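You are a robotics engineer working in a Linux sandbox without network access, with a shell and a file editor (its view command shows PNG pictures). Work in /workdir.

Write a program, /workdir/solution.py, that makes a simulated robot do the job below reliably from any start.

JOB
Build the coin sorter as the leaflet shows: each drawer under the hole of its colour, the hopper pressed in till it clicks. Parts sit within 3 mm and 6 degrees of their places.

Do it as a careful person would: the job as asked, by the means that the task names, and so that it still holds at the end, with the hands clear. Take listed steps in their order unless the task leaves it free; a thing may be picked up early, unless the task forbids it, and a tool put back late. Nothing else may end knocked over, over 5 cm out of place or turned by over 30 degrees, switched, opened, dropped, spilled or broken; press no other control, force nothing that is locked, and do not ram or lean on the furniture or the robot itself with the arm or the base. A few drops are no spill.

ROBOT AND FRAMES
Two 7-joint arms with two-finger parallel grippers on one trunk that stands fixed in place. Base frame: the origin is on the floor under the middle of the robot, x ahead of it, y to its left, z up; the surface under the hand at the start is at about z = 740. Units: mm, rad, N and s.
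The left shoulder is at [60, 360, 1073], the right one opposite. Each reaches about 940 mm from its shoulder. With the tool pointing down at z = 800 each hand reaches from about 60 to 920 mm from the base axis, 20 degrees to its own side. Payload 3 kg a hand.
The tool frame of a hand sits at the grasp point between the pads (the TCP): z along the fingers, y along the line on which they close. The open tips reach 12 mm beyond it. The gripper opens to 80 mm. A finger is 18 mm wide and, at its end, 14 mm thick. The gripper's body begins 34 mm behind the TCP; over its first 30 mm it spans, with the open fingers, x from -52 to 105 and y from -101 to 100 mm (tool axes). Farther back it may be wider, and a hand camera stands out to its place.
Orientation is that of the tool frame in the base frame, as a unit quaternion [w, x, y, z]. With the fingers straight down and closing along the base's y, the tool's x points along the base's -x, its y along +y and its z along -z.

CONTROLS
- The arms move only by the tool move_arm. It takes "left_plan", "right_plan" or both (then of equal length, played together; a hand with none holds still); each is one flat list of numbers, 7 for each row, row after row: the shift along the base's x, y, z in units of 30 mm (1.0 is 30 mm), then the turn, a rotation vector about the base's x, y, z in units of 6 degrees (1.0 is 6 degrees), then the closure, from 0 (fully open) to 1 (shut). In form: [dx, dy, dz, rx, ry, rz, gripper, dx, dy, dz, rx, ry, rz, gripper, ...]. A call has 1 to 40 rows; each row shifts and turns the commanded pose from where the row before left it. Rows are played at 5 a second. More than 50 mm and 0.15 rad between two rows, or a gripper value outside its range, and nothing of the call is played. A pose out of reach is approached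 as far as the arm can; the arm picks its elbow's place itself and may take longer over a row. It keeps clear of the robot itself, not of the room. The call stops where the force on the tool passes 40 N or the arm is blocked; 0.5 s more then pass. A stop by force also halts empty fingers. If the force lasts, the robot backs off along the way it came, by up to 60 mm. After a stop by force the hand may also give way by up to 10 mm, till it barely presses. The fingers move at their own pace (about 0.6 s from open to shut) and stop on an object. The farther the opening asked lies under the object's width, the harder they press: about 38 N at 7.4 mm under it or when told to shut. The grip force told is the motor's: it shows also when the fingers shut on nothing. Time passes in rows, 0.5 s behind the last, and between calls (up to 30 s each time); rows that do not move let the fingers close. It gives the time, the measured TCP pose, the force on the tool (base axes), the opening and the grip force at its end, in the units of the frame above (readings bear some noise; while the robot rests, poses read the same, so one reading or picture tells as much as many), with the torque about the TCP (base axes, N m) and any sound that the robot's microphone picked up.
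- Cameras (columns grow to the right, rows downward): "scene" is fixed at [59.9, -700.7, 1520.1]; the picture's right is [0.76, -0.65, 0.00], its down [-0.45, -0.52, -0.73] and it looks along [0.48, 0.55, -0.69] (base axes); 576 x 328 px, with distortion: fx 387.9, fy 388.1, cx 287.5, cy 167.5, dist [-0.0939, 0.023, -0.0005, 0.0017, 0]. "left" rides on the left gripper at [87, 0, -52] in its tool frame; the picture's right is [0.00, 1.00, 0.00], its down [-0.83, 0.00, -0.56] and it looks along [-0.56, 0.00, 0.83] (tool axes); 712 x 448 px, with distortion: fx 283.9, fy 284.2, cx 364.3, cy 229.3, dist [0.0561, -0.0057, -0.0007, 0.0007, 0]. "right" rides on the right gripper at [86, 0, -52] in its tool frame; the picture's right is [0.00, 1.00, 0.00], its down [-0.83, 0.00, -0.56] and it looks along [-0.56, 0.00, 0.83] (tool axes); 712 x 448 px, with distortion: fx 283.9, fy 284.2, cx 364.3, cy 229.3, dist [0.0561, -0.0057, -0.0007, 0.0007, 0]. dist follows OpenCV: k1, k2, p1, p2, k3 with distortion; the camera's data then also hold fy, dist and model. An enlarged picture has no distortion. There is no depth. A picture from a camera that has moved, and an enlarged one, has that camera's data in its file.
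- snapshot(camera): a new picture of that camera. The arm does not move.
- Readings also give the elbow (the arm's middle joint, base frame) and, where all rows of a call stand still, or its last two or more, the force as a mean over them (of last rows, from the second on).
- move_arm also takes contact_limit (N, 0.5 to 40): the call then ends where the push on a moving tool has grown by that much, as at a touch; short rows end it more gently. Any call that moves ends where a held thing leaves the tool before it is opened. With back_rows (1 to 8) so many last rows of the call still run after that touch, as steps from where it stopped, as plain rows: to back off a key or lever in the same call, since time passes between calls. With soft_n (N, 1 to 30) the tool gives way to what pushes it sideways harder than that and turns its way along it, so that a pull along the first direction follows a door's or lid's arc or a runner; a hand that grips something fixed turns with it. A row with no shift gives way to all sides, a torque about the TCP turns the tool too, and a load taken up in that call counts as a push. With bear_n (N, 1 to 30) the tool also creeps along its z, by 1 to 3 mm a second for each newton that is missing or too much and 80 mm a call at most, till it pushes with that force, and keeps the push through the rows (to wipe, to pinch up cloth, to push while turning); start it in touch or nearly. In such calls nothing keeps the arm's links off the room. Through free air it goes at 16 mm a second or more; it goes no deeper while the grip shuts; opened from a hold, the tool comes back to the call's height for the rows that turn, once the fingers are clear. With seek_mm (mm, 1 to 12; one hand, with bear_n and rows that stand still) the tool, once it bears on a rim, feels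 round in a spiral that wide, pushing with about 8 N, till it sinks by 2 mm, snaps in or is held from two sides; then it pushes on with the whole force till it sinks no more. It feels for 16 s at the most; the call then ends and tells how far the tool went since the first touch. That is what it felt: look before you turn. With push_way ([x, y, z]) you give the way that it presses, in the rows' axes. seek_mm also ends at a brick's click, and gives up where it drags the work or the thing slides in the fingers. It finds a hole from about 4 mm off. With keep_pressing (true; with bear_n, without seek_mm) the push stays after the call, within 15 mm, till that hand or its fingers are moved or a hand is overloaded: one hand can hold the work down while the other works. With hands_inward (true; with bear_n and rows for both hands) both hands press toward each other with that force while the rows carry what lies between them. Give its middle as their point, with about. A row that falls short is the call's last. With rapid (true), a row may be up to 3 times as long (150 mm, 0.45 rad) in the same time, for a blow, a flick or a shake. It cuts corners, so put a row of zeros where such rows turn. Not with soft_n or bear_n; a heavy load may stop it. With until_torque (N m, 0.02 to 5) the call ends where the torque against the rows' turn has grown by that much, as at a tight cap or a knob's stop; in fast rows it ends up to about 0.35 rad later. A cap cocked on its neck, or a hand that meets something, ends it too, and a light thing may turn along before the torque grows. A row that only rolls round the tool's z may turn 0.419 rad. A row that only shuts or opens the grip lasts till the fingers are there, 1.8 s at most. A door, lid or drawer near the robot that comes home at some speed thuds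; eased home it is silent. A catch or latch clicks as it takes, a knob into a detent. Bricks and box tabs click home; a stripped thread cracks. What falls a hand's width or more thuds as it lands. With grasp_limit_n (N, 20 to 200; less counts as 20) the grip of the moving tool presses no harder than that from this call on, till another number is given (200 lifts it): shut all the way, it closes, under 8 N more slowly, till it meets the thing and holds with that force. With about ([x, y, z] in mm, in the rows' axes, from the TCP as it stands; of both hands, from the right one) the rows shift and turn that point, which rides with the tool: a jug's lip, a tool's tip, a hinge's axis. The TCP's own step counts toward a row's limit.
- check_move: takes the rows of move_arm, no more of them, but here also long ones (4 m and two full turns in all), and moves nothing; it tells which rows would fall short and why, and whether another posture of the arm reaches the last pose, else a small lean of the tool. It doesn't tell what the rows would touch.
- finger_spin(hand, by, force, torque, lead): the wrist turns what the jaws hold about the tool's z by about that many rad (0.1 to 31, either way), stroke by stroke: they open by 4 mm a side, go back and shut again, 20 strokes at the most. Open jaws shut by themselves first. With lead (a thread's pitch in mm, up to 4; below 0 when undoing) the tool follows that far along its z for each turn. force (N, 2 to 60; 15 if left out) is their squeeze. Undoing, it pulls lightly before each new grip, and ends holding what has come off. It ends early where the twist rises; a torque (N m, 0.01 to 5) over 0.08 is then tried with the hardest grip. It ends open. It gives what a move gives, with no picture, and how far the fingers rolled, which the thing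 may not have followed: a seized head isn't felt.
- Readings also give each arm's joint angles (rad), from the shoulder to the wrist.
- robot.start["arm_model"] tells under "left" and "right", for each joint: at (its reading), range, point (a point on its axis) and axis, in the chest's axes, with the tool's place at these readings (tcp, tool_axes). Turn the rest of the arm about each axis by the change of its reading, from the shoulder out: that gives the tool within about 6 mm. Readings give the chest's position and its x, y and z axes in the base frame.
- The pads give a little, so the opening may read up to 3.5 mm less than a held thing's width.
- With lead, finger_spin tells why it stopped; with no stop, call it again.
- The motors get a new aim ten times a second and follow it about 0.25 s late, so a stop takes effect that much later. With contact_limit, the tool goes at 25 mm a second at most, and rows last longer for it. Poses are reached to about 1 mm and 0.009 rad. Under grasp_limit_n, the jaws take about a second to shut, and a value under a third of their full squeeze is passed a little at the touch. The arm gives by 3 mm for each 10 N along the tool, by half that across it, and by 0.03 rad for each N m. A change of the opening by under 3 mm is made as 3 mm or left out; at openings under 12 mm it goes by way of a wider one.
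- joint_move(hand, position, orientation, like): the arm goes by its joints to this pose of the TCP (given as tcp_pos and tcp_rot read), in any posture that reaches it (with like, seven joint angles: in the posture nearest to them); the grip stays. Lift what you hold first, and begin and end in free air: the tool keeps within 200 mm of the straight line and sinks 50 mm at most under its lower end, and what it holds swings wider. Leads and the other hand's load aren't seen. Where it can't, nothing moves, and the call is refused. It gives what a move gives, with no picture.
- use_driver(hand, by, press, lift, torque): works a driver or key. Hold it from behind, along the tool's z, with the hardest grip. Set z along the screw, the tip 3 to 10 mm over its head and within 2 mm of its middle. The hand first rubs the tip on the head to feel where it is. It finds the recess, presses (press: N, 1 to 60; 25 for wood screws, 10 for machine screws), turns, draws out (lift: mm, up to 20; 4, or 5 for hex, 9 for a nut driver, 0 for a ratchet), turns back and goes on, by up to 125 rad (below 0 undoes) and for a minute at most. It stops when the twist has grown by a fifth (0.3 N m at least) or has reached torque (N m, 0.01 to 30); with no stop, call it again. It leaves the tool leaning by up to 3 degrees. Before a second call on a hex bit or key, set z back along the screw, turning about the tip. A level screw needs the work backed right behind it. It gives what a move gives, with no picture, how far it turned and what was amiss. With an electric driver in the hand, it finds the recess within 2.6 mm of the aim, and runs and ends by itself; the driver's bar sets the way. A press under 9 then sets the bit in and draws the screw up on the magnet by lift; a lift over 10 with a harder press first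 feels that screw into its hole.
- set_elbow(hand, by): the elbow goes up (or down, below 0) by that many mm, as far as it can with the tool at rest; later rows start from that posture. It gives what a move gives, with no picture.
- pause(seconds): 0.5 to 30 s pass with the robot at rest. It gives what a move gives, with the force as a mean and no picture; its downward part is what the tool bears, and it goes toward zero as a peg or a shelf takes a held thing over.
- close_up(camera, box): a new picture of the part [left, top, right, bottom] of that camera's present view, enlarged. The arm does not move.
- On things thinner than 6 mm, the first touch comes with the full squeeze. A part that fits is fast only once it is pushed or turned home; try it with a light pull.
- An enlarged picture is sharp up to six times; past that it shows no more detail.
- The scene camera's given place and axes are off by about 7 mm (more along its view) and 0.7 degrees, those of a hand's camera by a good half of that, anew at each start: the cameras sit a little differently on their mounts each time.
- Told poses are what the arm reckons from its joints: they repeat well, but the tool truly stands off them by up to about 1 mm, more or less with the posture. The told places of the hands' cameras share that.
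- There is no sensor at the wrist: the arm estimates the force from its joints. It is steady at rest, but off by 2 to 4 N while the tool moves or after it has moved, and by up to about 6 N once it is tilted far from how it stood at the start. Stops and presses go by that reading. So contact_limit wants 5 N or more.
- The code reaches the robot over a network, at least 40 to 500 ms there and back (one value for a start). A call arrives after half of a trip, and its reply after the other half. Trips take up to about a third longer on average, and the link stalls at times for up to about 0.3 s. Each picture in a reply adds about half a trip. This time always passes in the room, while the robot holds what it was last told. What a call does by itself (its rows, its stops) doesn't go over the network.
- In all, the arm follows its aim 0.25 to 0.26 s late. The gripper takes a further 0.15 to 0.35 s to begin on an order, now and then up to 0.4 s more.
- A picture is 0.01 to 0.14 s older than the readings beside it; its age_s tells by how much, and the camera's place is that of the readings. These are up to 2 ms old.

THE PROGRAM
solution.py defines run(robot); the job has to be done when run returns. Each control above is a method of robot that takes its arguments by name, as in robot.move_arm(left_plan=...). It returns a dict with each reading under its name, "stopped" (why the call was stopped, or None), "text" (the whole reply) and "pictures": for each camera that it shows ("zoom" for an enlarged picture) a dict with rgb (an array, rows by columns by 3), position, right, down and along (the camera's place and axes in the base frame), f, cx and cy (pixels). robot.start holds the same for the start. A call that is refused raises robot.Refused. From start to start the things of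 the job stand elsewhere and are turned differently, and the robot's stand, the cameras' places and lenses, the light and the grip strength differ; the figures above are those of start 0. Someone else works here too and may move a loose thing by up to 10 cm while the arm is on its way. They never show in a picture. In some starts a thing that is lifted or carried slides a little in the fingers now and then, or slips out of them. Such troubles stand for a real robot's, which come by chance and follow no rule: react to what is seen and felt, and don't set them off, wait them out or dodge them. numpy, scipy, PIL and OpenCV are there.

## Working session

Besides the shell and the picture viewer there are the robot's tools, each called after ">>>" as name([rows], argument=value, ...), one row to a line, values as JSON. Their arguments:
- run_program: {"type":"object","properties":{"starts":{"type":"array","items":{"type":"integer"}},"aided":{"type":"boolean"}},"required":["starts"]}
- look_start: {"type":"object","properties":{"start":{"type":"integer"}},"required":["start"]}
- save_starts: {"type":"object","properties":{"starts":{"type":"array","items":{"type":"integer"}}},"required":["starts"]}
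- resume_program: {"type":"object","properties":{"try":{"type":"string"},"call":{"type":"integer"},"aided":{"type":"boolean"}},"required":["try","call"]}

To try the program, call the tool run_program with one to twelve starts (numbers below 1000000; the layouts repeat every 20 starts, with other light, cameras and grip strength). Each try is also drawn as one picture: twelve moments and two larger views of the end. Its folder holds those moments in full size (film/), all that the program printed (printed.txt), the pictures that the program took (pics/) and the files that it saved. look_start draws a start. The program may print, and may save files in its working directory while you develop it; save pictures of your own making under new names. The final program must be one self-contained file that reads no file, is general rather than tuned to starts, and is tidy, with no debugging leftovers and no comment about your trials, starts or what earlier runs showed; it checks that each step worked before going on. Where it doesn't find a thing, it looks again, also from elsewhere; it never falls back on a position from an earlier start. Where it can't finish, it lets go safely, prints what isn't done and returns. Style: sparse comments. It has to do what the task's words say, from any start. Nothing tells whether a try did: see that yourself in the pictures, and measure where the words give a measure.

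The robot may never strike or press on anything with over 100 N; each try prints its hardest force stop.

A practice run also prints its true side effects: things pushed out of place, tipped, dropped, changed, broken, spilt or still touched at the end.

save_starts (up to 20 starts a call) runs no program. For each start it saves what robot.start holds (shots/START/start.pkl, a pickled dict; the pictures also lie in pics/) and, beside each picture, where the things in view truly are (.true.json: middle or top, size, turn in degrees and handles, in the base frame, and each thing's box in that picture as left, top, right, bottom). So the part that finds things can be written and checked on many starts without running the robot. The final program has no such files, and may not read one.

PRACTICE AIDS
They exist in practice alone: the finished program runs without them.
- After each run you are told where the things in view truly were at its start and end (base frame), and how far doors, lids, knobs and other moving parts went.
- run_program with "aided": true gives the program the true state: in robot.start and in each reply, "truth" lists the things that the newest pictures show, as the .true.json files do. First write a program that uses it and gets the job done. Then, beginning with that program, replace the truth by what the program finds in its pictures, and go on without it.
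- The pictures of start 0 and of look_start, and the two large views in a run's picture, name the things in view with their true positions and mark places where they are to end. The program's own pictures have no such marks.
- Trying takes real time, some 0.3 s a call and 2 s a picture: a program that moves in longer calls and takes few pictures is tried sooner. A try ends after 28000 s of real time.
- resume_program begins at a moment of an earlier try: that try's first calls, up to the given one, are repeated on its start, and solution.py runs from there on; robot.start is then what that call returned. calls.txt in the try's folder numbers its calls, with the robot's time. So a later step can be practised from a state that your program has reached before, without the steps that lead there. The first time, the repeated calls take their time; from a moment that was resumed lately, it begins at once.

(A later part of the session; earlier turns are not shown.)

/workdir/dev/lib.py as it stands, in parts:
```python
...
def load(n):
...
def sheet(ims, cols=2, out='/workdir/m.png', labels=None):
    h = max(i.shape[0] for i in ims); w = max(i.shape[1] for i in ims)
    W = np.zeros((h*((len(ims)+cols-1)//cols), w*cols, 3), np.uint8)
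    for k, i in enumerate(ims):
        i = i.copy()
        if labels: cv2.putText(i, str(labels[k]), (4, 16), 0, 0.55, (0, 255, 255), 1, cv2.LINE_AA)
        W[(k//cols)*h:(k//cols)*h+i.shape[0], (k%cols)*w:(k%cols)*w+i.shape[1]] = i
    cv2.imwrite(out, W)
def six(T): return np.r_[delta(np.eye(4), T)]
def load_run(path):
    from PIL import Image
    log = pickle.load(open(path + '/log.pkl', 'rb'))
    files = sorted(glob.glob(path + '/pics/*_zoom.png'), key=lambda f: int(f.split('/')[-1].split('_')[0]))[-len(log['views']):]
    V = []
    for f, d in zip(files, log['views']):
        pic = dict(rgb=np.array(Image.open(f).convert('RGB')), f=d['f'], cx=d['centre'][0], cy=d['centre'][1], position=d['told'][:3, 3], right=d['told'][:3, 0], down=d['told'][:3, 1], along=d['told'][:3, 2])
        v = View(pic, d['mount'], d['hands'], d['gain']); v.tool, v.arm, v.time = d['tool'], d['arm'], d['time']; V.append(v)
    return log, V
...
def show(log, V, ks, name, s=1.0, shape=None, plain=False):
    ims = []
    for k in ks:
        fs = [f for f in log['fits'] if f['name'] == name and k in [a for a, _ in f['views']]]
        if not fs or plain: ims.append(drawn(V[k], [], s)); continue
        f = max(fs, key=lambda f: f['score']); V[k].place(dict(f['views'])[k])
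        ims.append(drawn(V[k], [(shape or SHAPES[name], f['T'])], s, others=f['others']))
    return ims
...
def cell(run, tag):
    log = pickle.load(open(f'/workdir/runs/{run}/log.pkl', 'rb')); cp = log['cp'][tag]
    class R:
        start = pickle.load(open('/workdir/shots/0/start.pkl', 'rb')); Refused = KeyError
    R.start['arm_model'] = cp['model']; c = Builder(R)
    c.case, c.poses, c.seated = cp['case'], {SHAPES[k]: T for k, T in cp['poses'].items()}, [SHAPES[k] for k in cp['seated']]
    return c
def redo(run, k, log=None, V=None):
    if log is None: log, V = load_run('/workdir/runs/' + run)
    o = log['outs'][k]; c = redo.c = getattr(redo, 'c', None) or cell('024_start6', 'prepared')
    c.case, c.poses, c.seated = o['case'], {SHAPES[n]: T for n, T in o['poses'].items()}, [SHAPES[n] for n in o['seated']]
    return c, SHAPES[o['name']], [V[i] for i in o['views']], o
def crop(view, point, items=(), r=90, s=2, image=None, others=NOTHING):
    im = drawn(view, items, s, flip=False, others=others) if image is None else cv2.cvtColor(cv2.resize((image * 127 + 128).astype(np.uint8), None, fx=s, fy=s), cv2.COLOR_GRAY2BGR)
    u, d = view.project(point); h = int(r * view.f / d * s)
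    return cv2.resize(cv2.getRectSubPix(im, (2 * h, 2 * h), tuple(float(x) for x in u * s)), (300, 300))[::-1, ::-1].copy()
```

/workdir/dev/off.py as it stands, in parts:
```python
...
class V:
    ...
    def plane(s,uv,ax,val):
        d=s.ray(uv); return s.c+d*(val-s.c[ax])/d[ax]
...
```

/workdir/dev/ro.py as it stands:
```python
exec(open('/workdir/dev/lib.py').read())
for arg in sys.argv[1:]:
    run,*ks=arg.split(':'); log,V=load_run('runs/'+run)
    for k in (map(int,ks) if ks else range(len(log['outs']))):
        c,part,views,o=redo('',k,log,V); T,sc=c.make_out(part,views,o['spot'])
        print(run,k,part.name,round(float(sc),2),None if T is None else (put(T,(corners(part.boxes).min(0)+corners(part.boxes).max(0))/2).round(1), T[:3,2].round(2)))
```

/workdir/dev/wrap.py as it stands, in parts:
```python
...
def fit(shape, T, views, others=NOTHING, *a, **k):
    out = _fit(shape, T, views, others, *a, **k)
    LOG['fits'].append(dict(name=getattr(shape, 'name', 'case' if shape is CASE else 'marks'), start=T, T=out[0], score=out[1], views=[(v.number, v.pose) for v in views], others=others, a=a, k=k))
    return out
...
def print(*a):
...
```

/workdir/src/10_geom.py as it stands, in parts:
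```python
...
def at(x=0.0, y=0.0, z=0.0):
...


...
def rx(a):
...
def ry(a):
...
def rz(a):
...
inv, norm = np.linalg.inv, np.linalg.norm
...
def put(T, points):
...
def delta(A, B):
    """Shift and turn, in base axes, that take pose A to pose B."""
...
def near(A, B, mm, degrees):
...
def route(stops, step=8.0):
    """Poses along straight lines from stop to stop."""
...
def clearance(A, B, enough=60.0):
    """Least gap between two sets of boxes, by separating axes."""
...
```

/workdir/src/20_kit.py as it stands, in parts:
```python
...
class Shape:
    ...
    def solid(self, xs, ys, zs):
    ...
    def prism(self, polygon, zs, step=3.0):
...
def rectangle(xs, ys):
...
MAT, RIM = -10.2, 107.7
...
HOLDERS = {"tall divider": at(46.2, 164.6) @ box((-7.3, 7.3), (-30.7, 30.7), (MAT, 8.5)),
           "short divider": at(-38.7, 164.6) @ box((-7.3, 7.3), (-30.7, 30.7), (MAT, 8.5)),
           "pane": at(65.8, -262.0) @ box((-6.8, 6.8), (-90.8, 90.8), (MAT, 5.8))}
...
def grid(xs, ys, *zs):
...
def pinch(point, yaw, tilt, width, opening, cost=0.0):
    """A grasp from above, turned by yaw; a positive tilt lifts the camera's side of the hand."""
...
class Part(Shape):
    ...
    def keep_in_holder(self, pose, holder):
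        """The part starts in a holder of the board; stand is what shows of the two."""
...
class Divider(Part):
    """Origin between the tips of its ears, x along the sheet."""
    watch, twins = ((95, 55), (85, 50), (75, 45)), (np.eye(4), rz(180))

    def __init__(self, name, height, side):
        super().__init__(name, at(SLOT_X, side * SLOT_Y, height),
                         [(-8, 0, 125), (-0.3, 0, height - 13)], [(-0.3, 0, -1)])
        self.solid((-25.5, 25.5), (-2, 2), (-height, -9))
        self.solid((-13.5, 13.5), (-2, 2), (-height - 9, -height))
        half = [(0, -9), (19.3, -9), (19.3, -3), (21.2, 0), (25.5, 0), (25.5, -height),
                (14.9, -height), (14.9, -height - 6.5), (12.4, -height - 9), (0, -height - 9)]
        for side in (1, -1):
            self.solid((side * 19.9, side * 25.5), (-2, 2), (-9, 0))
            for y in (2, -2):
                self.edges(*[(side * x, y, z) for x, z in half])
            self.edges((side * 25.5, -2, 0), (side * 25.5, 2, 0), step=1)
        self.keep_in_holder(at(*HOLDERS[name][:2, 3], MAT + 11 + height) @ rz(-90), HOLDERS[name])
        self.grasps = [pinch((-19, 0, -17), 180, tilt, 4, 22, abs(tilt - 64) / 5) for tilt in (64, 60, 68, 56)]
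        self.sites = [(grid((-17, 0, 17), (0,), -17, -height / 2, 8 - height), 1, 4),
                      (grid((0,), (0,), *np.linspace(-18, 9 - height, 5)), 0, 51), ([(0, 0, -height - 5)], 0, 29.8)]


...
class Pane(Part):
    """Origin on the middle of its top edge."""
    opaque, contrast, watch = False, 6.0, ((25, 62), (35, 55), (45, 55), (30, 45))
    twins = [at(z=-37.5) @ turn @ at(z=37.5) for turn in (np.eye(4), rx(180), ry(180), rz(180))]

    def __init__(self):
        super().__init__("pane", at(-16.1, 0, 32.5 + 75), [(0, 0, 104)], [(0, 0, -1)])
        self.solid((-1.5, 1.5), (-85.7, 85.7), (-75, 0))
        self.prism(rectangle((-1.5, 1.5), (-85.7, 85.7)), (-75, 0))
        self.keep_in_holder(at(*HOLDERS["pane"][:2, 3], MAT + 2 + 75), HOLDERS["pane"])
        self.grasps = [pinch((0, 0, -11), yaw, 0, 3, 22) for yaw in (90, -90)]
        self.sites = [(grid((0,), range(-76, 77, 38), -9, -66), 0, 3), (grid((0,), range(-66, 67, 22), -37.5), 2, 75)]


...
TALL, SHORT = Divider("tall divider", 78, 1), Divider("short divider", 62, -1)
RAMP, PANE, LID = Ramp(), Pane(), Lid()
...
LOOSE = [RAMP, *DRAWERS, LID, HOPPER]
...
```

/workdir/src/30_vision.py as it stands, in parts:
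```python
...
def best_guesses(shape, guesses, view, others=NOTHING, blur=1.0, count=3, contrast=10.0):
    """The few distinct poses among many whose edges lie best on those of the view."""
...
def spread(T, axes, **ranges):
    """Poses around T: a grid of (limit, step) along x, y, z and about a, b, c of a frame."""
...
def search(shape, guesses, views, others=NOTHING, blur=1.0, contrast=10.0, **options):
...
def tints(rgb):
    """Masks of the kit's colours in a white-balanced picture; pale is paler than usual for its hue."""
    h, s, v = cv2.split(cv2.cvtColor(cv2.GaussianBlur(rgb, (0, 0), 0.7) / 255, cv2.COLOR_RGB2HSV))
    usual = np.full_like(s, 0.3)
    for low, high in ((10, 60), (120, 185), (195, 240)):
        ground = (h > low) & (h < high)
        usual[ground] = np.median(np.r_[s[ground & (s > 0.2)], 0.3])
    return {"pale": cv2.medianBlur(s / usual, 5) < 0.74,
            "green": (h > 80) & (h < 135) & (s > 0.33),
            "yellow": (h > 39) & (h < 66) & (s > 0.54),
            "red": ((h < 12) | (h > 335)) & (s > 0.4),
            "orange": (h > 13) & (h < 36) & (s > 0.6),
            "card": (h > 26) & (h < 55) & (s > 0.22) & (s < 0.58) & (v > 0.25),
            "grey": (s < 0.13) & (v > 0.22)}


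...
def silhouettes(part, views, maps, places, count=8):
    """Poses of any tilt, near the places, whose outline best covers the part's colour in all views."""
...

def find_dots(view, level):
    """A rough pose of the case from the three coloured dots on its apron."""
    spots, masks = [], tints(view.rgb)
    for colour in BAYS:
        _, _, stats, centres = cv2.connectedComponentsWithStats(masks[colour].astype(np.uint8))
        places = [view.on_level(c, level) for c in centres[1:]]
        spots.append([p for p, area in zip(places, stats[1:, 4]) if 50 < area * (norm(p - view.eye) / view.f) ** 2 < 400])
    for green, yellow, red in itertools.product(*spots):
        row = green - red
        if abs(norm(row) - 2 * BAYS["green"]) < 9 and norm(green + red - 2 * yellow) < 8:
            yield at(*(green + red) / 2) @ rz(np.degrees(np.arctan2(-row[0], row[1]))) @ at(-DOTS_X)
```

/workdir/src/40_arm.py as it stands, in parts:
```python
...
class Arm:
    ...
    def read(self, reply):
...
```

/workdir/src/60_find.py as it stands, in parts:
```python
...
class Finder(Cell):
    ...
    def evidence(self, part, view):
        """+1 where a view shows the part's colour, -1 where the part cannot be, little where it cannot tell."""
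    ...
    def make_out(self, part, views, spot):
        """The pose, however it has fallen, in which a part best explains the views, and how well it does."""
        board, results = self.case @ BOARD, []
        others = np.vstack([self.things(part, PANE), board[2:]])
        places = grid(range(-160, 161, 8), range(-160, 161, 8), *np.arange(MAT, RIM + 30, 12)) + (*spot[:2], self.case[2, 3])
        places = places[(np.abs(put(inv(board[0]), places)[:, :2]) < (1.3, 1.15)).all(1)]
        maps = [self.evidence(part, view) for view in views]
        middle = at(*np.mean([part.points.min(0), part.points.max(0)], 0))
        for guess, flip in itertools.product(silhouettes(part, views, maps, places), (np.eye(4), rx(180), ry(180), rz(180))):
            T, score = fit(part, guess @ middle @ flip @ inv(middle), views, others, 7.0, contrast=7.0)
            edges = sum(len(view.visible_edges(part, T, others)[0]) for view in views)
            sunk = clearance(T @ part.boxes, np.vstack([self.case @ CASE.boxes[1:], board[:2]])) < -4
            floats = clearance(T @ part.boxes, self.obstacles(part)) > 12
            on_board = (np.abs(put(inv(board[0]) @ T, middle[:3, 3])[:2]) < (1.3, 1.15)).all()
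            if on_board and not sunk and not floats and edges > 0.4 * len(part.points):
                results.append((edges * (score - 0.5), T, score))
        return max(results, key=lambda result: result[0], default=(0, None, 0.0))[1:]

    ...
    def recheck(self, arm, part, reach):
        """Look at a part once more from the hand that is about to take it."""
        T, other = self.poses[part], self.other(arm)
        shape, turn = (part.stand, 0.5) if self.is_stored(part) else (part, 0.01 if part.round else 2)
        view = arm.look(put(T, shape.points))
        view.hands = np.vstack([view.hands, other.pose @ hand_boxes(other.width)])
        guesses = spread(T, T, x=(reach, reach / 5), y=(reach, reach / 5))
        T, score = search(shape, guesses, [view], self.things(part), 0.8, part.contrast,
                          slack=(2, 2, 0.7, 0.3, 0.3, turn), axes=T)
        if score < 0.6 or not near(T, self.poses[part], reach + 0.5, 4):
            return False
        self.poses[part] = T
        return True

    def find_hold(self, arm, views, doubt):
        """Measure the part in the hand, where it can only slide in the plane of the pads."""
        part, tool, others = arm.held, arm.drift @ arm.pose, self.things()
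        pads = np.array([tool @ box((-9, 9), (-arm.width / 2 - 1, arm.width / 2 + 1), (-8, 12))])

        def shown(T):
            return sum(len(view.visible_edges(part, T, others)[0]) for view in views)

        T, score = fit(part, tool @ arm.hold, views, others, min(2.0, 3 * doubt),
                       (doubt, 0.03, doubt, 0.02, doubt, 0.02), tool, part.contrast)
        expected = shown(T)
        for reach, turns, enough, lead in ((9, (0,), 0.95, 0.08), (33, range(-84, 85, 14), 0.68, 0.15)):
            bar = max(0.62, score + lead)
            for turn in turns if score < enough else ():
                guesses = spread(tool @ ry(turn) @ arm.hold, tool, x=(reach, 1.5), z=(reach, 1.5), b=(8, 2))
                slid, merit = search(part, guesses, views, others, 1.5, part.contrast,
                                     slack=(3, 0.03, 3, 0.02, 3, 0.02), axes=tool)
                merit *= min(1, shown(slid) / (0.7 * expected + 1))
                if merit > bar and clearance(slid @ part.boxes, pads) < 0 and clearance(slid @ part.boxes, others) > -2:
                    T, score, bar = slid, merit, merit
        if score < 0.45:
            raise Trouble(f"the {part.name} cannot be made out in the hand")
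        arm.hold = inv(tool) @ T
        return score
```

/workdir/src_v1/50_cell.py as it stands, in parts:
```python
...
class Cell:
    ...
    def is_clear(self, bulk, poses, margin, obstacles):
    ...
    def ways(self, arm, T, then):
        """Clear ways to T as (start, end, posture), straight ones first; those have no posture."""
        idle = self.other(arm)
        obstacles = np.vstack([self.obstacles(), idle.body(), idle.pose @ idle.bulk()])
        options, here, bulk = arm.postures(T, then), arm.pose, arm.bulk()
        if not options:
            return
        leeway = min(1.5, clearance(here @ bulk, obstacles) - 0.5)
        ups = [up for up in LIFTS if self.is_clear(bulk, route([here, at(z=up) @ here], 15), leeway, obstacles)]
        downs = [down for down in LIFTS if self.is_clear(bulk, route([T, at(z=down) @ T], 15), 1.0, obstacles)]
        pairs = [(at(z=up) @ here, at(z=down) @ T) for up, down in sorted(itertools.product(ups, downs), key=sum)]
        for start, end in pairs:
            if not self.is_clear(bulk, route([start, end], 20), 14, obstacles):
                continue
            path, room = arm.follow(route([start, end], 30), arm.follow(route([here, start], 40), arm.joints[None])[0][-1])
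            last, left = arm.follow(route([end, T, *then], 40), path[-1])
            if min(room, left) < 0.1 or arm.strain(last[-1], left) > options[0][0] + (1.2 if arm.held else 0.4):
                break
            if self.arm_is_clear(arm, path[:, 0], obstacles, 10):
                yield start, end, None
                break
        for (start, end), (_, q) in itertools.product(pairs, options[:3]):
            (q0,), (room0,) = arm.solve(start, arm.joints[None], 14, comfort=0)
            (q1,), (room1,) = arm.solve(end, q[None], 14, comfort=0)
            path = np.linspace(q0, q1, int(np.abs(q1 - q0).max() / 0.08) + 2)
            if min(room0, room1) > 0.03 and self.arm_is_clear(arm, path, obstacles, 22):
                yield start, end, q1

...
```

```bash
cd /workdir && cat > /tmp/a.py <<'E'
exec(open('/workdir/dev/lib.py').read())
log,V=load_run('runs/028_start46')
ks=[k for k,o in enumerate(log['outs']) if o['views'][0] in (423,426,429,444)]
ims=[]
T0=[o['T'] for o in log['outs'] if o['views'][0]==426][0]
for k in ks:
    c,part,views,o=redo('',k,log,V); print(k,o['views'],put(inv(c.case),o['spot']))
    p=put(T0,part.points.mean(0))
    if k==ks[0]: continue
    for v in views: ims.append(crop(v,p,[(part,T0)],100))
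    for v in views: ims.append(crop(v,p,[],100,image=c.evidence(part,v)))
sheet(ims,6)
E
python3 /tmp/a.py
```

```text
135 [423, 424, 425] [-64.16 172.23  19.27]
136 [426, 427, 428] [20.  0.  0.]
137 [429, 430, 431] [ 6.48 30.57 40.27]
142 [444, 445, 446] [-66.18 157.32  37.85]
```

View /workdir/m.png

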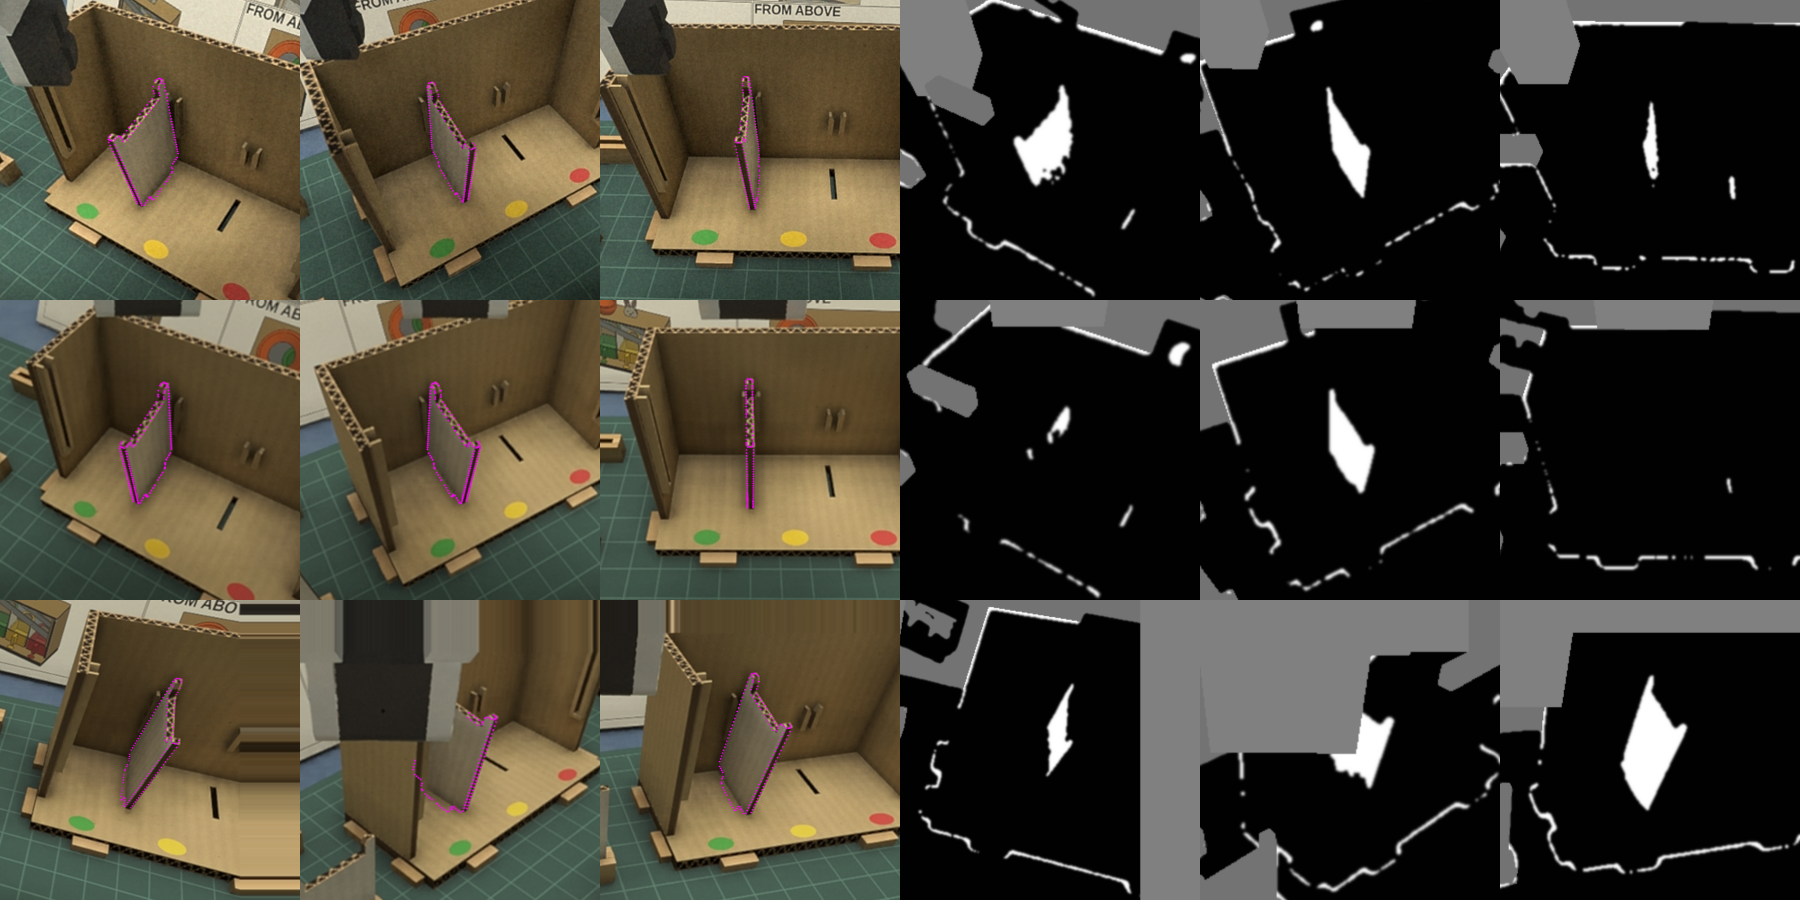

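```bash
cd /workdir && for d in runs/*; do f=$d/dbg.txt; [ -f $f ] || f=$d/printed.txt; [ -f $f ] || continue; if grep -q -i -E 'slip|left the|leaves|SLID' $f; then echo "== $d"; grep -i -B1 -E 'left the|slipped|real slip' $f | grep -v -E 'INJECTED' | sed -E 's/  */ /g' | cut -c1-190 | head -8; grep SLID $f | cut -c1-100 | head -5; fi; done 2>/dev/null | head -120
```

```text
== runs/022_start2
== runs/024_start0
REFUSED left [643. 35.5 899.6] [ 583.05 -119.62 1074.46] [0.22 0.58 0.1 1.89 1.46 0.99 0.78] [ 0.89 0.3 -0.05 1.89 -1.54 0.73 -1.14] it found no way there; nothing moved
t108 ! left stopped (left hand): the held thing left the tool; the commanded pose is now the measured one [-0.2 1.3 -1.1] [613.7 23.5 891.8]
--
 File "solution.py", line 654, in read
 raise Slipped(self)
<run_path>.Slipped: <<run_path>.Arm object at 0x7ff8f4671be0>
== runs/024_start3
t365 SLID green drawer [-0.1  0.2 -4.1] 1.0 v 51
== runs/024_start5
t120 SLID tall divider [4.3 9.3 4. ] 0.7 v 21
t130 SLID tall divider [-3.9 -8.8 -4.5] 0.92 v 23
t287 SLID ramp [-0.7  0.5  3.1] 0.87 v 45
== runs/025_start5
t239 grip ramp left True 2.0 [-52. -17. 17. 0. 0. 0.] [ 0. 0. 50.] 
t240 ! left stopped in row 3 (left hand): the held thing left the tool; the commanded pose is now the measured one [ 0. -0.1 0.1] [349.1 103.3 786.1]
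== runs/025_start6
REFUSED left [707.3 85. 923. ] [ 732.18 -128.58 1057.16] [0.13 0.66 0.07 1.69 1.33 1.1 0.89] [ 0.74 0.66 -0.08 1.4 -1.42 0.58 -1.36] it found no way there; nothing moved
t197 ! left stopped in row 5 (left hand): the held thing left the tool; the commanded pose is now the measured one {'heard': 'thud'} [-2.3 -0.9 0.9] [ 732.2 -128.6 951. ]
== runs/027_start42
t98 MISHAP the tall divider slipped out of the hand v 16
== runs/027_start49
t94 MISHAP the tall divider slipped out of the hand v 16
t138 SLID tall divider [-0.9  0.6  3.3] 0.71 v 22
== runs/027_start53
t113 MISHAP the tall divider slipped out of the hand v 16
== runs/028_start43
REFUSED left [657.7 134.9 925.7] [682.1 -79.8 999.38] [0.08 0.51 0.05 1.92 1.32 1.14 0.8 ] [ 1.34 0.72 -0.86 1.72 -1.32 0.24 -1.06] it found no way there; nothing moved
t330 ! left stopped (left hand): the held thing left the tool; the commanded pose is now the measured one {'heard': 'thud'} [1.3 0.9 0.3] [ 681.9 -79.8 1000. ]
t330 MISHAP the short divider slipped out of the hand v 47
--
t338 MISHAP the short divider slipped out of the hand v 58
== runs/028_start46
t114 MISHAP the tall divider slipped out of the hand v 18
--
t3440 ! left None {'heard': 'thud'} [-1.7 -0.4 -0.3] [ 731.9 -129.5 1001.1]
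t3441 MISHAP the short divider slipped out of the hand v 631
t3632 SLID short divider [-1.7 -4.1 -0.1] 0.93 v 666
== runs/028_start52
t100 ! left None {'heard': 'thud'} [-2.4 2.1 1.6] [532.4 -68.9 985. ]
t102 MISHAP the tall divider slipped out of the hand v 16
--
t220 gauge tall divider 2 off [-0.3 0.1 64.9 0.2 0.4 -0.2] dr [ 0.2 -0.3 -0.1] hold [ 0.7 0.6 -0.6] sc 0.55 v 31
t230 ! right stopped in row 1 (right hand): the held thing left the tool; the commanded pose is now the measured one [1. 2.7 3.3] [539.5 -68.4 883.8]
t221 MISHAP the tall divider slipped out of the hand v 31
--
t522 ! left None {'heard': 'thud'} [-1.6 -0.3 2.7] [ 533.3 -128.2 1007.1]
== runs/029_start20
t592 SLID red drawer [ 0.4 -0.  -4.6] 0.98 v 66
== runs/029_start26
t273 SLID ramp [1.2 2.3 0.3] 0.96 v 39
```

```bash
cd /workdir && cat > /tmp/a.py <<'E'
exec(open('/workdir/dev/lib.py').read())
def ratio(rgb):
    h, s, v = cv2.split(cv2.cvtColor(cv2.GaussianBlur(rgb, (0, 0), 0.7) / 255, cv2.COLOR_RGB2HSV))
    usual = np.full_like(s, 0.3)
    for low, high in ((10, 60), (120, 185), (195, 240)):
        ground = (h > low) & (h < high)
        usual[ground] = np.median(np.r_[s[ground & (s > 0.2)], 0.3])
    return cv2.medianBlur(s / usual, 5)
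ims=[]
log,V=load_run('runs/028_start46')
T0=[o['T'] for o in log['outs'] if o['views'][0]==426][0]; p=put(T0,TALL.points.mean(0))
for k in (429,430,431): ims.append(crop(V[k],p,[],100))
for k in (429,430,431): ims.append(crop(V[k],p,[],100,image=((0.85-ratio(V[k].rgb))/0.2).clip(-1,1)))
for run,ks in (('029_start26',(53,54,55)),('029_start29',(65,66,67))):
    log,V=load_run('runs/'+run); o=log['outs'][0]; p=put(o['case']@PANE.stored,PANE.points.mean(0))
    for k in ks: ims.append(crop(V[k],p,[],120))
    for k in ks: ims.append(crop(V[k],p,[],120,image=((0.85-ratio(V[k].rgb))/0.2).clip(-1,1)))
sheet(ims,6)
E
python3 /tmp/a.py
```

```text
(no output)
```

View /workdir/m.png

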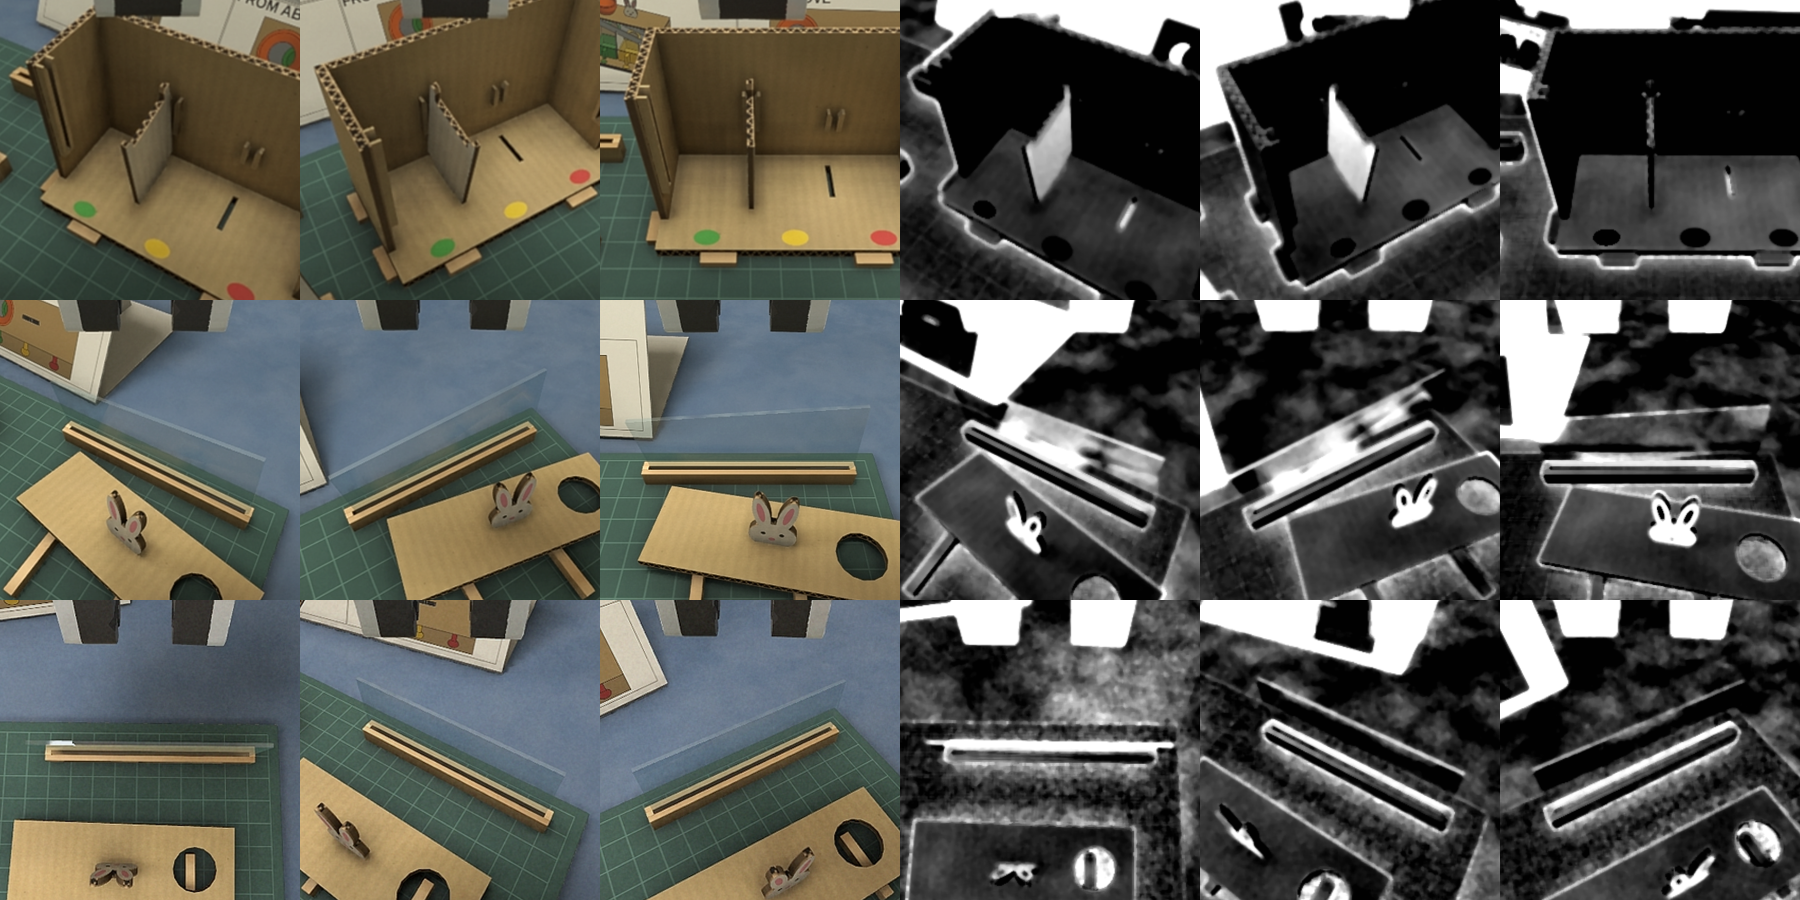

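```bash
cd /workdir && cat > /tmp/a.py <<'E'
exec(open('/workdir/dev/lib.py').read())
import re
for run in ('028_start43','028_start46','028_start52','027_start42','027_start49','027_start53'):
    log=pickle.load(open(f'runs/{run}/log.pkl','rb'))
    for l in open(f'runs/{run}/dbg.txt'):
        m=re.search(r'recheck (.*) False (\S+) v (\d+)',l)
        if m:
            k=int(m[3]); fs=[f for f in log['fits'] if [a for a,_ in f['views']]==[k]]
            T0=fs[0]['k']['axes']; f=max(fs,key=lambda f:f['score']); tool=log['views'][k]['tool']
            print(run,k,f['name'],round(f['score'],2),'part',six(inv(T0)@f['T']).round(1),'tool', (tool[:3,:3].T@delta(T0,f['T'])[0]).round(1))
E
python3 /tmp/a.py; ./ev 028_start43 60
```

```text
028_start43 31 tall divider 0.95 part [ 3.6  0.2 -0.  -0.1  0.  -0.1] tool [ 1.6 -0.1  3.2]
028_start52 23 tall divider 0.67 part [-4.7  0.5 -0.1  0.2  0.  -0.8] tool [-2.2 -0.5 -4.2]
028_start52 51 tall divider 0.92 part [ 3.3  0.6 -0.1 -0.3 -0.  -0.1] tool [0.9 0.6 3.1]
t85 grip tall left True 3.7 [-19 0 -17 -95 0 153.] [0 0 50.] [0 0 50.] 
t120 INJECTED drop tall [13 29 48.]
t124 ! left stopped in row 3 left hand F [-0.3 -2.3 2.2] [690.5 -20.5 831.1]
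t126 ! left stopped in row 4 left hand F [0.6 -1.4 1.5] [690 -20.7 831.]
t127 MISHAP the tall cannot be made out in the hand v 22
t148 ! left stopped in row 3 left hand F [1.1 -0.8 2.9] [742.7 132.8 849.6]
t150 ! left stopped in row 8 left hand F [2.1 -0.7 1.8] [742.6 133.5 840.3]
t151 ! left stopped in row 4 left hand F [1.7 -0.8 1.8] [742.6 133.5 840.3]
t154 LAID [46 165 79 0 0 -90.]
 mo tall [47.,172.,39.],[0.02,0.35,0.94] 0.84 v [24,25,26]
t191 grip tall left True 3.7 [-17 0 -17 0 -30 0.] [0 0 50.] [0 0 50.] 
t212 recheck tall False 0.95 v 31
t214 grip tall right False 22.3 [-19 0 -17 -95 0 153.] [16 -58 52.] 
t238 grip tall right True 3.7 [-19 0 -17 -101 0 149.] [-10 -60 52.] 
t244 HANDOVER from left True
t298 INSPECT tall True 0.77 [-0.5 0.4 -0.3 -0.1 -0.4 0.3] v 44
t315 grip short left True 3.7 [-19 0 -17 -95 0 153.] [0 0 50.] [0 0 50.] 
t330 ! left stopped left hand: the held thing left the tool; the commanded pose is now the measured one {'heard': 'thud'} [1.3 0.9 0.3] [681
t330 MISHAP the short slipped out of the hand v 47
 mo short [-45.,-28.,25.],[-0.,0.,1.] 0.64 v [48,49,50]
 mo short [-44.,-28.,22.],[0.98,0.09,0.17] 0.45 v [51,52,53]
 mo short [-31.,-27.,24.],[1,0.06,0.02] 0.74 v [54,55,56]
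t393 grip short right True 3.7 [-17 0 -31 166 0 -69.] [0 0 50.] [0 0 50.] 
t398 INJECTED drop short [-32 -26 113.]
t338 MISHAP the short slipped out of the hand v 58
 mo short [-43.,-28.,23.],[0.88,0.09,0.47] 0.49 v [59,60,61]
 mo short None 0.0 v [62,63,64]
 mo short None 0.0 v [65,66,67]
 mo short None 0.0 v [68,69,70]
 mo short [-78.,33.,53.],[-0.2,-0.5,-0.84] 0.29 v [71,72,73]
 mo short [-31.,-27.,24.],[1,0.06,0.] 0.75 v [74,75,76]
 mo short [-45.,-29.,22.],[0.94,0.03,0.33] 0.52 v [77,78,79]
 mo short [-32.,-26.,22.],[0.99,0.06,-0.09] 0.57 v [80,81,82]
 mo short [-31.,-27.,24.],[1,0.06,0.01] 0.78 v [83,84,85]
t543 grip short right True 3.7 [-17 0 -31 166 0 -69.] [0 0 50.] [0 0 50.] 
t573 grip short left True 3.7 [-19 0 -17 -95 0 153.] [13 79 3.] 
t579 HANDOVER from right True
t637 INSPECT short True 0.75 [0.1 -0.6 0.3 0.2 -0.4 0.2] v 98
DONE
```

```bash
cd /workdir && cat > /tmp/a.py <<'E'
exec(open('/workdir/dev/lib.py').read())
log,V=load_run('runs/028_start43')
ims=show(log,V,[19,20,21,22],'tall divider',1.0)
for f in log['fits']:
    if f['name']=='tall divider' and 22 in [a for a,_ in f['views']] and f['score']>0.3: print(round(f['score'],2), six(inv(log['cp']['prepared']['case']@TALL.seat)@f['T']).round(1))
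sheet(ims,2)
E
python3 /tmp/a.py; ./dbg 028_start43 200 | sed -n 1,12p
```

```text
0.36 [-0.4 -0.1 10.9  0.1 -0.   0. ]
0.73 [-0.  -0.1  0.3  0.1 -0.2  0. ]
0.57 [-0.1 -0.1  3.7  0.1 -0.8  0. ]
0.53 [ 4.6 -0.1  7.6  0.1  2.8  0. ]
0.47 [-21.8  -0.1   2.1   0.1  78.8   0.1]
0.35 [-16.1  -0.1   3.9   0.1  76.1   0.1]
0.37 [-10.9  -0.2  23.1   0.1  75.6   0.1]
0.36 [-15.2  -0.1   4.7   0.1  73.9   0.1]
0.45 [-16.4  -0.1   5.    0.1  66.    0.1]
0.48 [-16.   -0.1   5.2   0.1  64.8   0.1]
0.4 [-11.2  -0.1   5.2   0.1  52.9   0.1]
0.35 [-20.   -0.1  -8.    0.1  17.2   0. ]
0.3 [-10.7  -0.1  -5.4   0.1  23.8   0. ]
0.41 [-23.5  -0.1  -0.3   0.1  12.6   0. ]
0.45 [-22.1  -0.1  -0.    0.1  13.8   0. ]
0.57 [-0.3 -0.1 -1.4  0.1 -5.2  0. ]
0.59 [ 0.3 -0.1 -5.8  0.1  0.2  0. ]
0.57 [-0.1 -0.1  3.7  0.1 -0.8  0. ]
0.64 [ -1.1  -0.1  -2.4   0.1 -10.    0. ]
0.43 [ -0.3  -0.1  -7.7   0.1 -10.    0. ]
0.31 [-41.1  -0.1  -5.3   0.1 -37.4  -0. ]
0.39 [-33.8  -0.1   0.6   0.1 -36.7  -0. ]
0.36 [-42.5  -0.1  -2.1   0.1 -31.   -0. ]
0.39 [-39.6  -0.1   4.9   0.1 -49.1  -0. ]
0.32 [-41.7  -0.1  -5.6   0.1 -35.8  -0. ]
0.39 [-45.   -0.2  13.    0.1 -46.7  -0. ]
0.42 [-50.4  -0.2  11.5   0.1 -54.   -0. ]
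0.42 [-50.1  -0.2  14.8   0.1 -48.5  -0. ]
0.39 [-45.   -0.2  13.    0.1 -46.7  -0. ]
0.38 [-59.9  -0.2   7.9   0.1 -70.5  -0.1]
0.42 [-57.7  -0.2  12.3   0.1 -65.3  -0.1]
0.42 [-44.7  -0.3  55.7   0.1 -78.2  -0.1]
0.41 [-59.1  -0.2   6.3   0.1 -75.2  -0.1]
0.4 [-55.5  -0.3  46.    0.1 -90.8  -0.1]
0.41 [-55.3  -0.3  50.2   0.1 -86.8  -0.1]
t76 recheck tall divider True 0.95 v 14
t84 recheck tall divider True 0.97 v 15
t85 grip tall divider left True 3.7 [-19 0 -17 -95 0 153.] [0 0 50.] [0 0 50.] 
t102 gauge tall divider 2 off [-7.9 -0.1 124.1 0.2 -0.3 0.1] dr [0.3 0.1 -0.2] hold [-1 0 -0.] sc 0.91 v 18
t111 gauge tall divider 2 off [-0.5 -0.2 65.8 0 0.5 0.2] dr [0.1 -0.2 -0.] hold [-1 0 -0.] sc 0.72 v 20
t120 INJECTED drop tall divider [13 29 48.]
t124 ! left stopped in row 3 (left hand) F [-0.3 -2.3 2.2] [690.5 -20.5 831.1]
t126 ! left stopped in row 4 (left hand) F [0.6 -1.4 1.5] [690 -20.7 831.]
t127 MISHAP the tall divider cannot be made out in the hand v 22
t148 ! left stopped in row 3 (left hand) F [1.1 -0.8 2.9] [742.7 132.8 849.6]
t150 ! left stopped in row 8 (left hand) F [2.1 -0.7 1.8] [742.6 133.5 840.3]
t151 ! left stopped in row 4 (left hand) F [1.7 -0.8 1.8] [742.6 133.5 840.3]
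```

View /workdir/m.png

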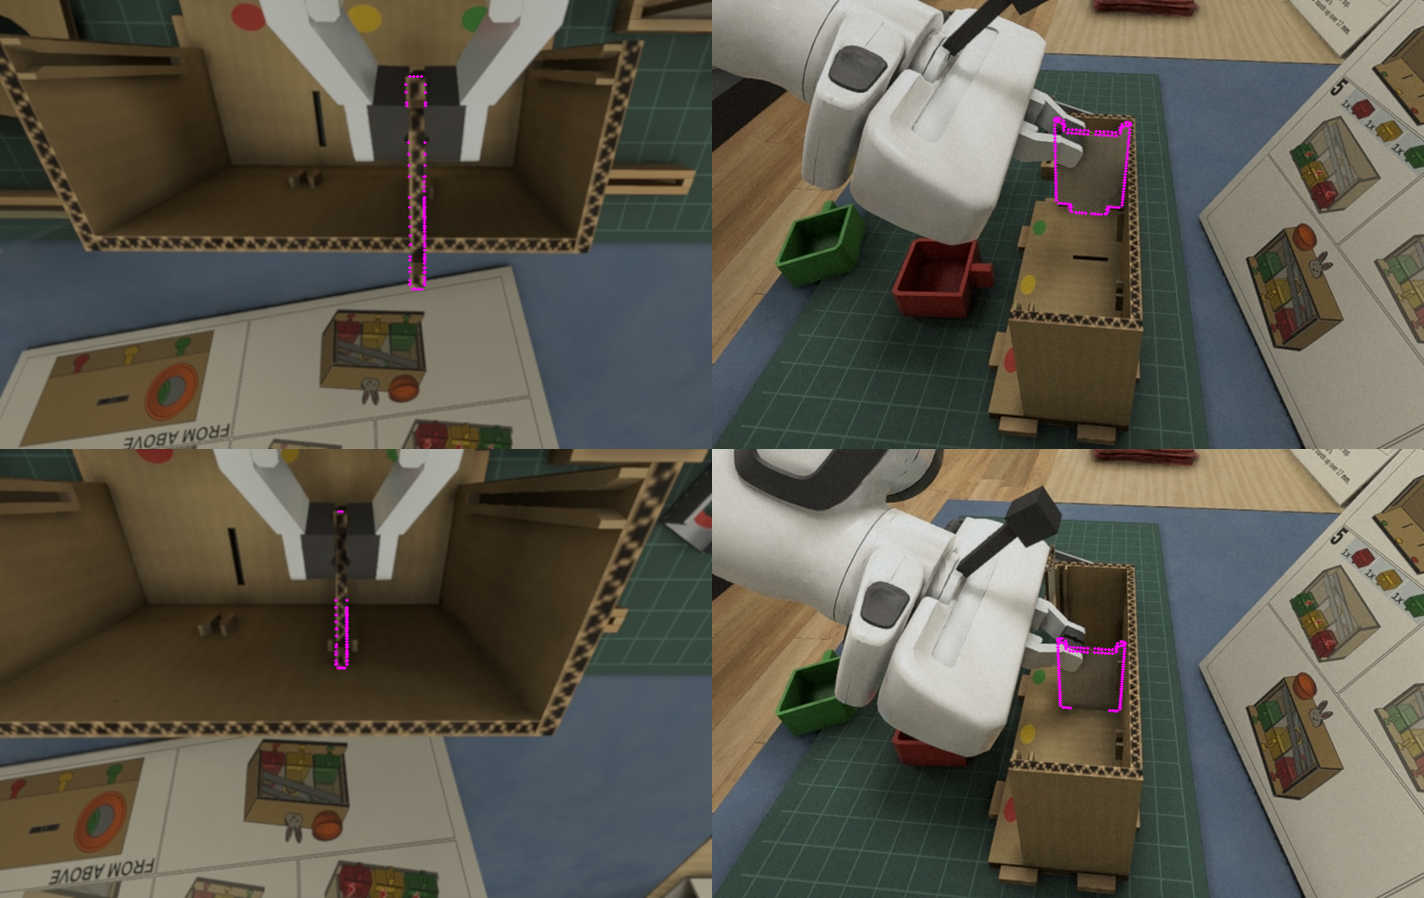

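```bash
cd /workdir && cp -r src src_v2 && cat > /tmp/ed.py <<'E'
import sys
def sub(f, a, b, n=1):
    p='/workdir/src/'+f if '/' not in f else '/workdir/'+f
    import glob; p=glob.glob(p+'*')[0]; s=open(p).read()
    assert s.count(a)>=1, (f, a[:60])
    assert n==0 or s.count(a)==n, (f, a[:60], s.count(a))
    open(p,'w').write(s.replace(a,b))
E
cp /tmp/ed.py dev/ed.py; cat > /tmp/a.py <<'E'
exec(open('/workdir/dev/ed.py').read())
sub('20','''    """Origin on the middle of its top edge."""''','''    """Origin on the middle of its top edge, x along the sheet."""''')
sub('20','''at(-16.1, 0, 32.5 + 75), [(0, 0, 104)], [(0, 0, -1)])
        self.solid((-1.5, 1.5), (-85.7, 85.7), (-75, 0))
        self.prism(rectangle((-1.5, 1.5), (-85.7, 85.7)), (-75, 0))
        self.keep_in_holder(at(*HOLDERS["pane"][:2, 3], MAT + 2 + 75), HOLDERS["pane"])
        self.grasps = [pinch((0, 0, -11), yaw, 0, 3, 22) for yaw in (90, -90)]
        self.sites = [(grid((0,), range(-76, 77, 38), -9, -66), 0, 3), (grid((0,), range(-66, 67, 22), -37.5), 2, 75)]''',
'''at(-16.1, 0, 32.5 + 75) @ rz(90), [(0, 0, 104)], [(0, 0, -1)])
        self.solid((-85.7, 85.7), (-1.5, 1.5), (-75, 0))
        self.prism(rectangle((-85.7, 85.7), (-1.5, 1.5)), (-75, 0))
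        self.keep_in_holder(at(*HOLDERS["pane"][:2, 3], MAT + 2 + 75) @ rz(90), HOLDERS["pane"])
        self.grasps = [pinch((0, 0, -11), yaw, 0, 3, 22) for yaw in (0, 180)]
        self.sites = [(grid(range(-76, 77, 38), (0,), -9, -66), 1, 3), (grid(range(-66, 67, 22), (0,), -37.5), 2, 75)]''')
sub('20','''    watch, twins = ((95, 55), (85, 50), (75, 45)), (np.eye(4), rz(180))''','''    contrast, watch, twins = 7.0, ((95, 55), (85, 50), (75, 45)), (np.eye(4), rz(180))''')
sub('30','''cv2.medianBlur(s / usual, 5) < 0.74,''','''((0.91 - cv2.medianBlur(s / usual, 5)) / 0.24).clip(0, 1),''')
sub('30','''def find_dots(''','''def upright_guesses(part, T, views, others):
    """Poses of a sheet that stands in the slot of pose T, but raised, slid or turned in its plane."""
    middle = T @ at(*part.points.mean(0))
    view = max(views, key=lambda view: abs(put(inv(middle), view.eye)[1]))
    return [best_guesses(part, spread(middle @ at(z=12) @ ry(turn) @ inv(middle) @ T, middle @ at(z=12),
                                      x=(16, 2), z=(16, 2), b=(10, 2)), view, others, 2.0, 1, part.contrast)[0]
            for turn in range(0, 360, 20)]


def find_dots(''')
sub('60','''        for guess, flip in itertools.product(silhouettes(part, views, maps, places), (np.eye(4), rx(180), ry(180), rz(180))):
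            T, score = fit(part, guess @ middle @ flip @ inv(middle), views, others, 7.0, contrast=7.0)
''','''        guesses = [T @ middle @ flip @ inv(middle) for T in silhouettes(part, views, maps, places)
                   for flip in (np.eye(4), rx(180), ry(180), rz(180))]
        for slot in () if part in LOOSE else (self.case @ part.stored, self.case @ part.seat):
            guesses += upright_guesses(part, slot, views, others) if norm((slot[:3, 3] - spot)[:2]) < 130 else []
        for guess in guesses + ([self.poses[part]] if part in self.poses else []):
            T, score = fit(part, guess, views, others, 7.0, contrast=min(part.contrast, 7.0))
''')
sub('60','''not near(T, self.poses[part], reach + 0.5, 4)''','''not near(T, self.poses[part], reach + 2, 4)''')
sub('60','''clearance(slid @ part.boxes, others) > -2''','''clearance(slid @ part.boxes[:1], others) > -2''')
sub('50','''            if not self.is_clear(bulk, route([start, end], 20), 14, obstacles):
                continue
''','''            if norm(delta(start, end)[1]) > 170 or not self.is_clear(bulk, route([start, end], 20), 14, obstacles):
                continue
''')
E
python3 /tmp/a.py; python3 - <<'E'
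import re
s=open('/workdir/dev/lib.py').read()
s=s.replace("    log = pickle.load(open(path + '/log.pkl', 'rb'))\n","    log = load_log(path)\n")
s=s.replace("def load_run(path):","""def load_log(path):
    log = pickle.load(open(path + '/log.pkl', 'rb'))
    if int(path.split('runs/')[1][:3]) <= 30:
        for d in [*log.get('cp', {}).values(), *log.get('outs', []), *log.get('snaps', [])]:
            if 'pane' in d['poses']: d['poses']['pane'] = d['poses']['pane'] @ rz(90)
    return log
def load_run(path):""")
s=s.replace("log = pickle.load(open(f'/workdir/runs/{run}/log.pkl', 'rb')); cp","log = load_log(f'/workdir/runs/{run}'); cp")
open('/workdir/dev/lib.py','w').write(s)
E
time python3 dev/ro.py 029_start26:0:1:2 029_start29:0:1 028_start46:135:136:137:138:139:142 028_start43:1:2:3:4:5:6:7:8:9:10:11:12
```

```text
029_start26 0 pane 0.94 (array([ 811.2, -361.2,  793. ]), array([-0.05,  0.08,  1.  ]))
029_start26 1 pane 0.46 (array([ 729. , -114. ,  848.6]), array([-0., -1., -0.]))
029_start26 2 pane 0.0 None
029_start29 0 pane 0.94 (array([ 613.1, -310.8,  786. ]), array([ 0.01, -0.  ,  1.  ]))
029_start29 1 pane 0.58 (array([531.2, -52.6, 834.8]), array([ 0.01,  0.01, -1.  ]))
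028_start46 135 tall divider 0.9 (array([753.9, -69.5, 795.3]), array([-0.15,  0.01,  0.99]))
028_start46 136 tall divider 0.91 (array([753.8, -68.8, 794.8]), array([-0.15,  0.01,  0.99]))
028_start46 137 tall divider 0.93 (array([754.2, -69.3, 795. ]), array([-0.15,  0.01,  0.99]))
028_start46 138 tall divider 0.89 (array([753.3, -69.6, 795.2]), array([-0.16,  0.01,  0.99]))
028_start46 139 tall divider 0.46 (array([ 792.8, -388.6,  757.8]), array([-0.96,  0.27,  0.13]))
028_start46 142 tall divider 0.9 (array([753.7, -69.4, 795.3]), array([-0.15,  0.01,  0.99]))
028_start43 1 short divider 0.82 (array([661.6, -77.2, 782.8]), array([ 1.  ,  0.07, -0.01]))
028_start43 2 short divider 0.81 (array([661.8, -76.7, 782.8]), array([1.  , 0.07, 0.  ]))
028_start43 3 short divider 0.74 (array([662.3, -77. , 782.5]), array([1.  , 0.06, 0.02]))
028_start43 4 short divider 0.64 (array([652.6, -77.8, 782.7]), array([-0.99, -0.07, -0.13]))
028_start43 5 short divider 0.57 (array([661.1, -77.3, 782.8]), array([0.99, 0.06, 0.15]))
028_start43 6 short divider 0.58 (array([712. , -78.2, 787.7]), array([-1.  , -0.03, -0.02]))
028_start43 7 short divider 0.0 None
028_start43 8 short divider 0.42 (array([660.5, 125.6, 795.8]), array([ 0.02, -0.19, -0.98]))
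028_start43 9 short divider 0.76 (array([662. , -77.4, 783.2]), array([ 1.  ,  0.06, -0.  ]))
028_start43 10 short divider 0.76 (array([662.1, -77.5, 782.8]), array([1.  , 0.05, 0.  ]))
028_start43 11 short divider 0.79 (array([661.9, -76.9, 782.6]), array([ 1.  ,  0.06, -0.  ]))
028_start43 12 short divider 0.77 (array([662.2, -77.2, 783. ]), array([1.  , 0.06, 0.01]))
real	2m48.614s
user	3m6.281s
sys	0m2.658s
```

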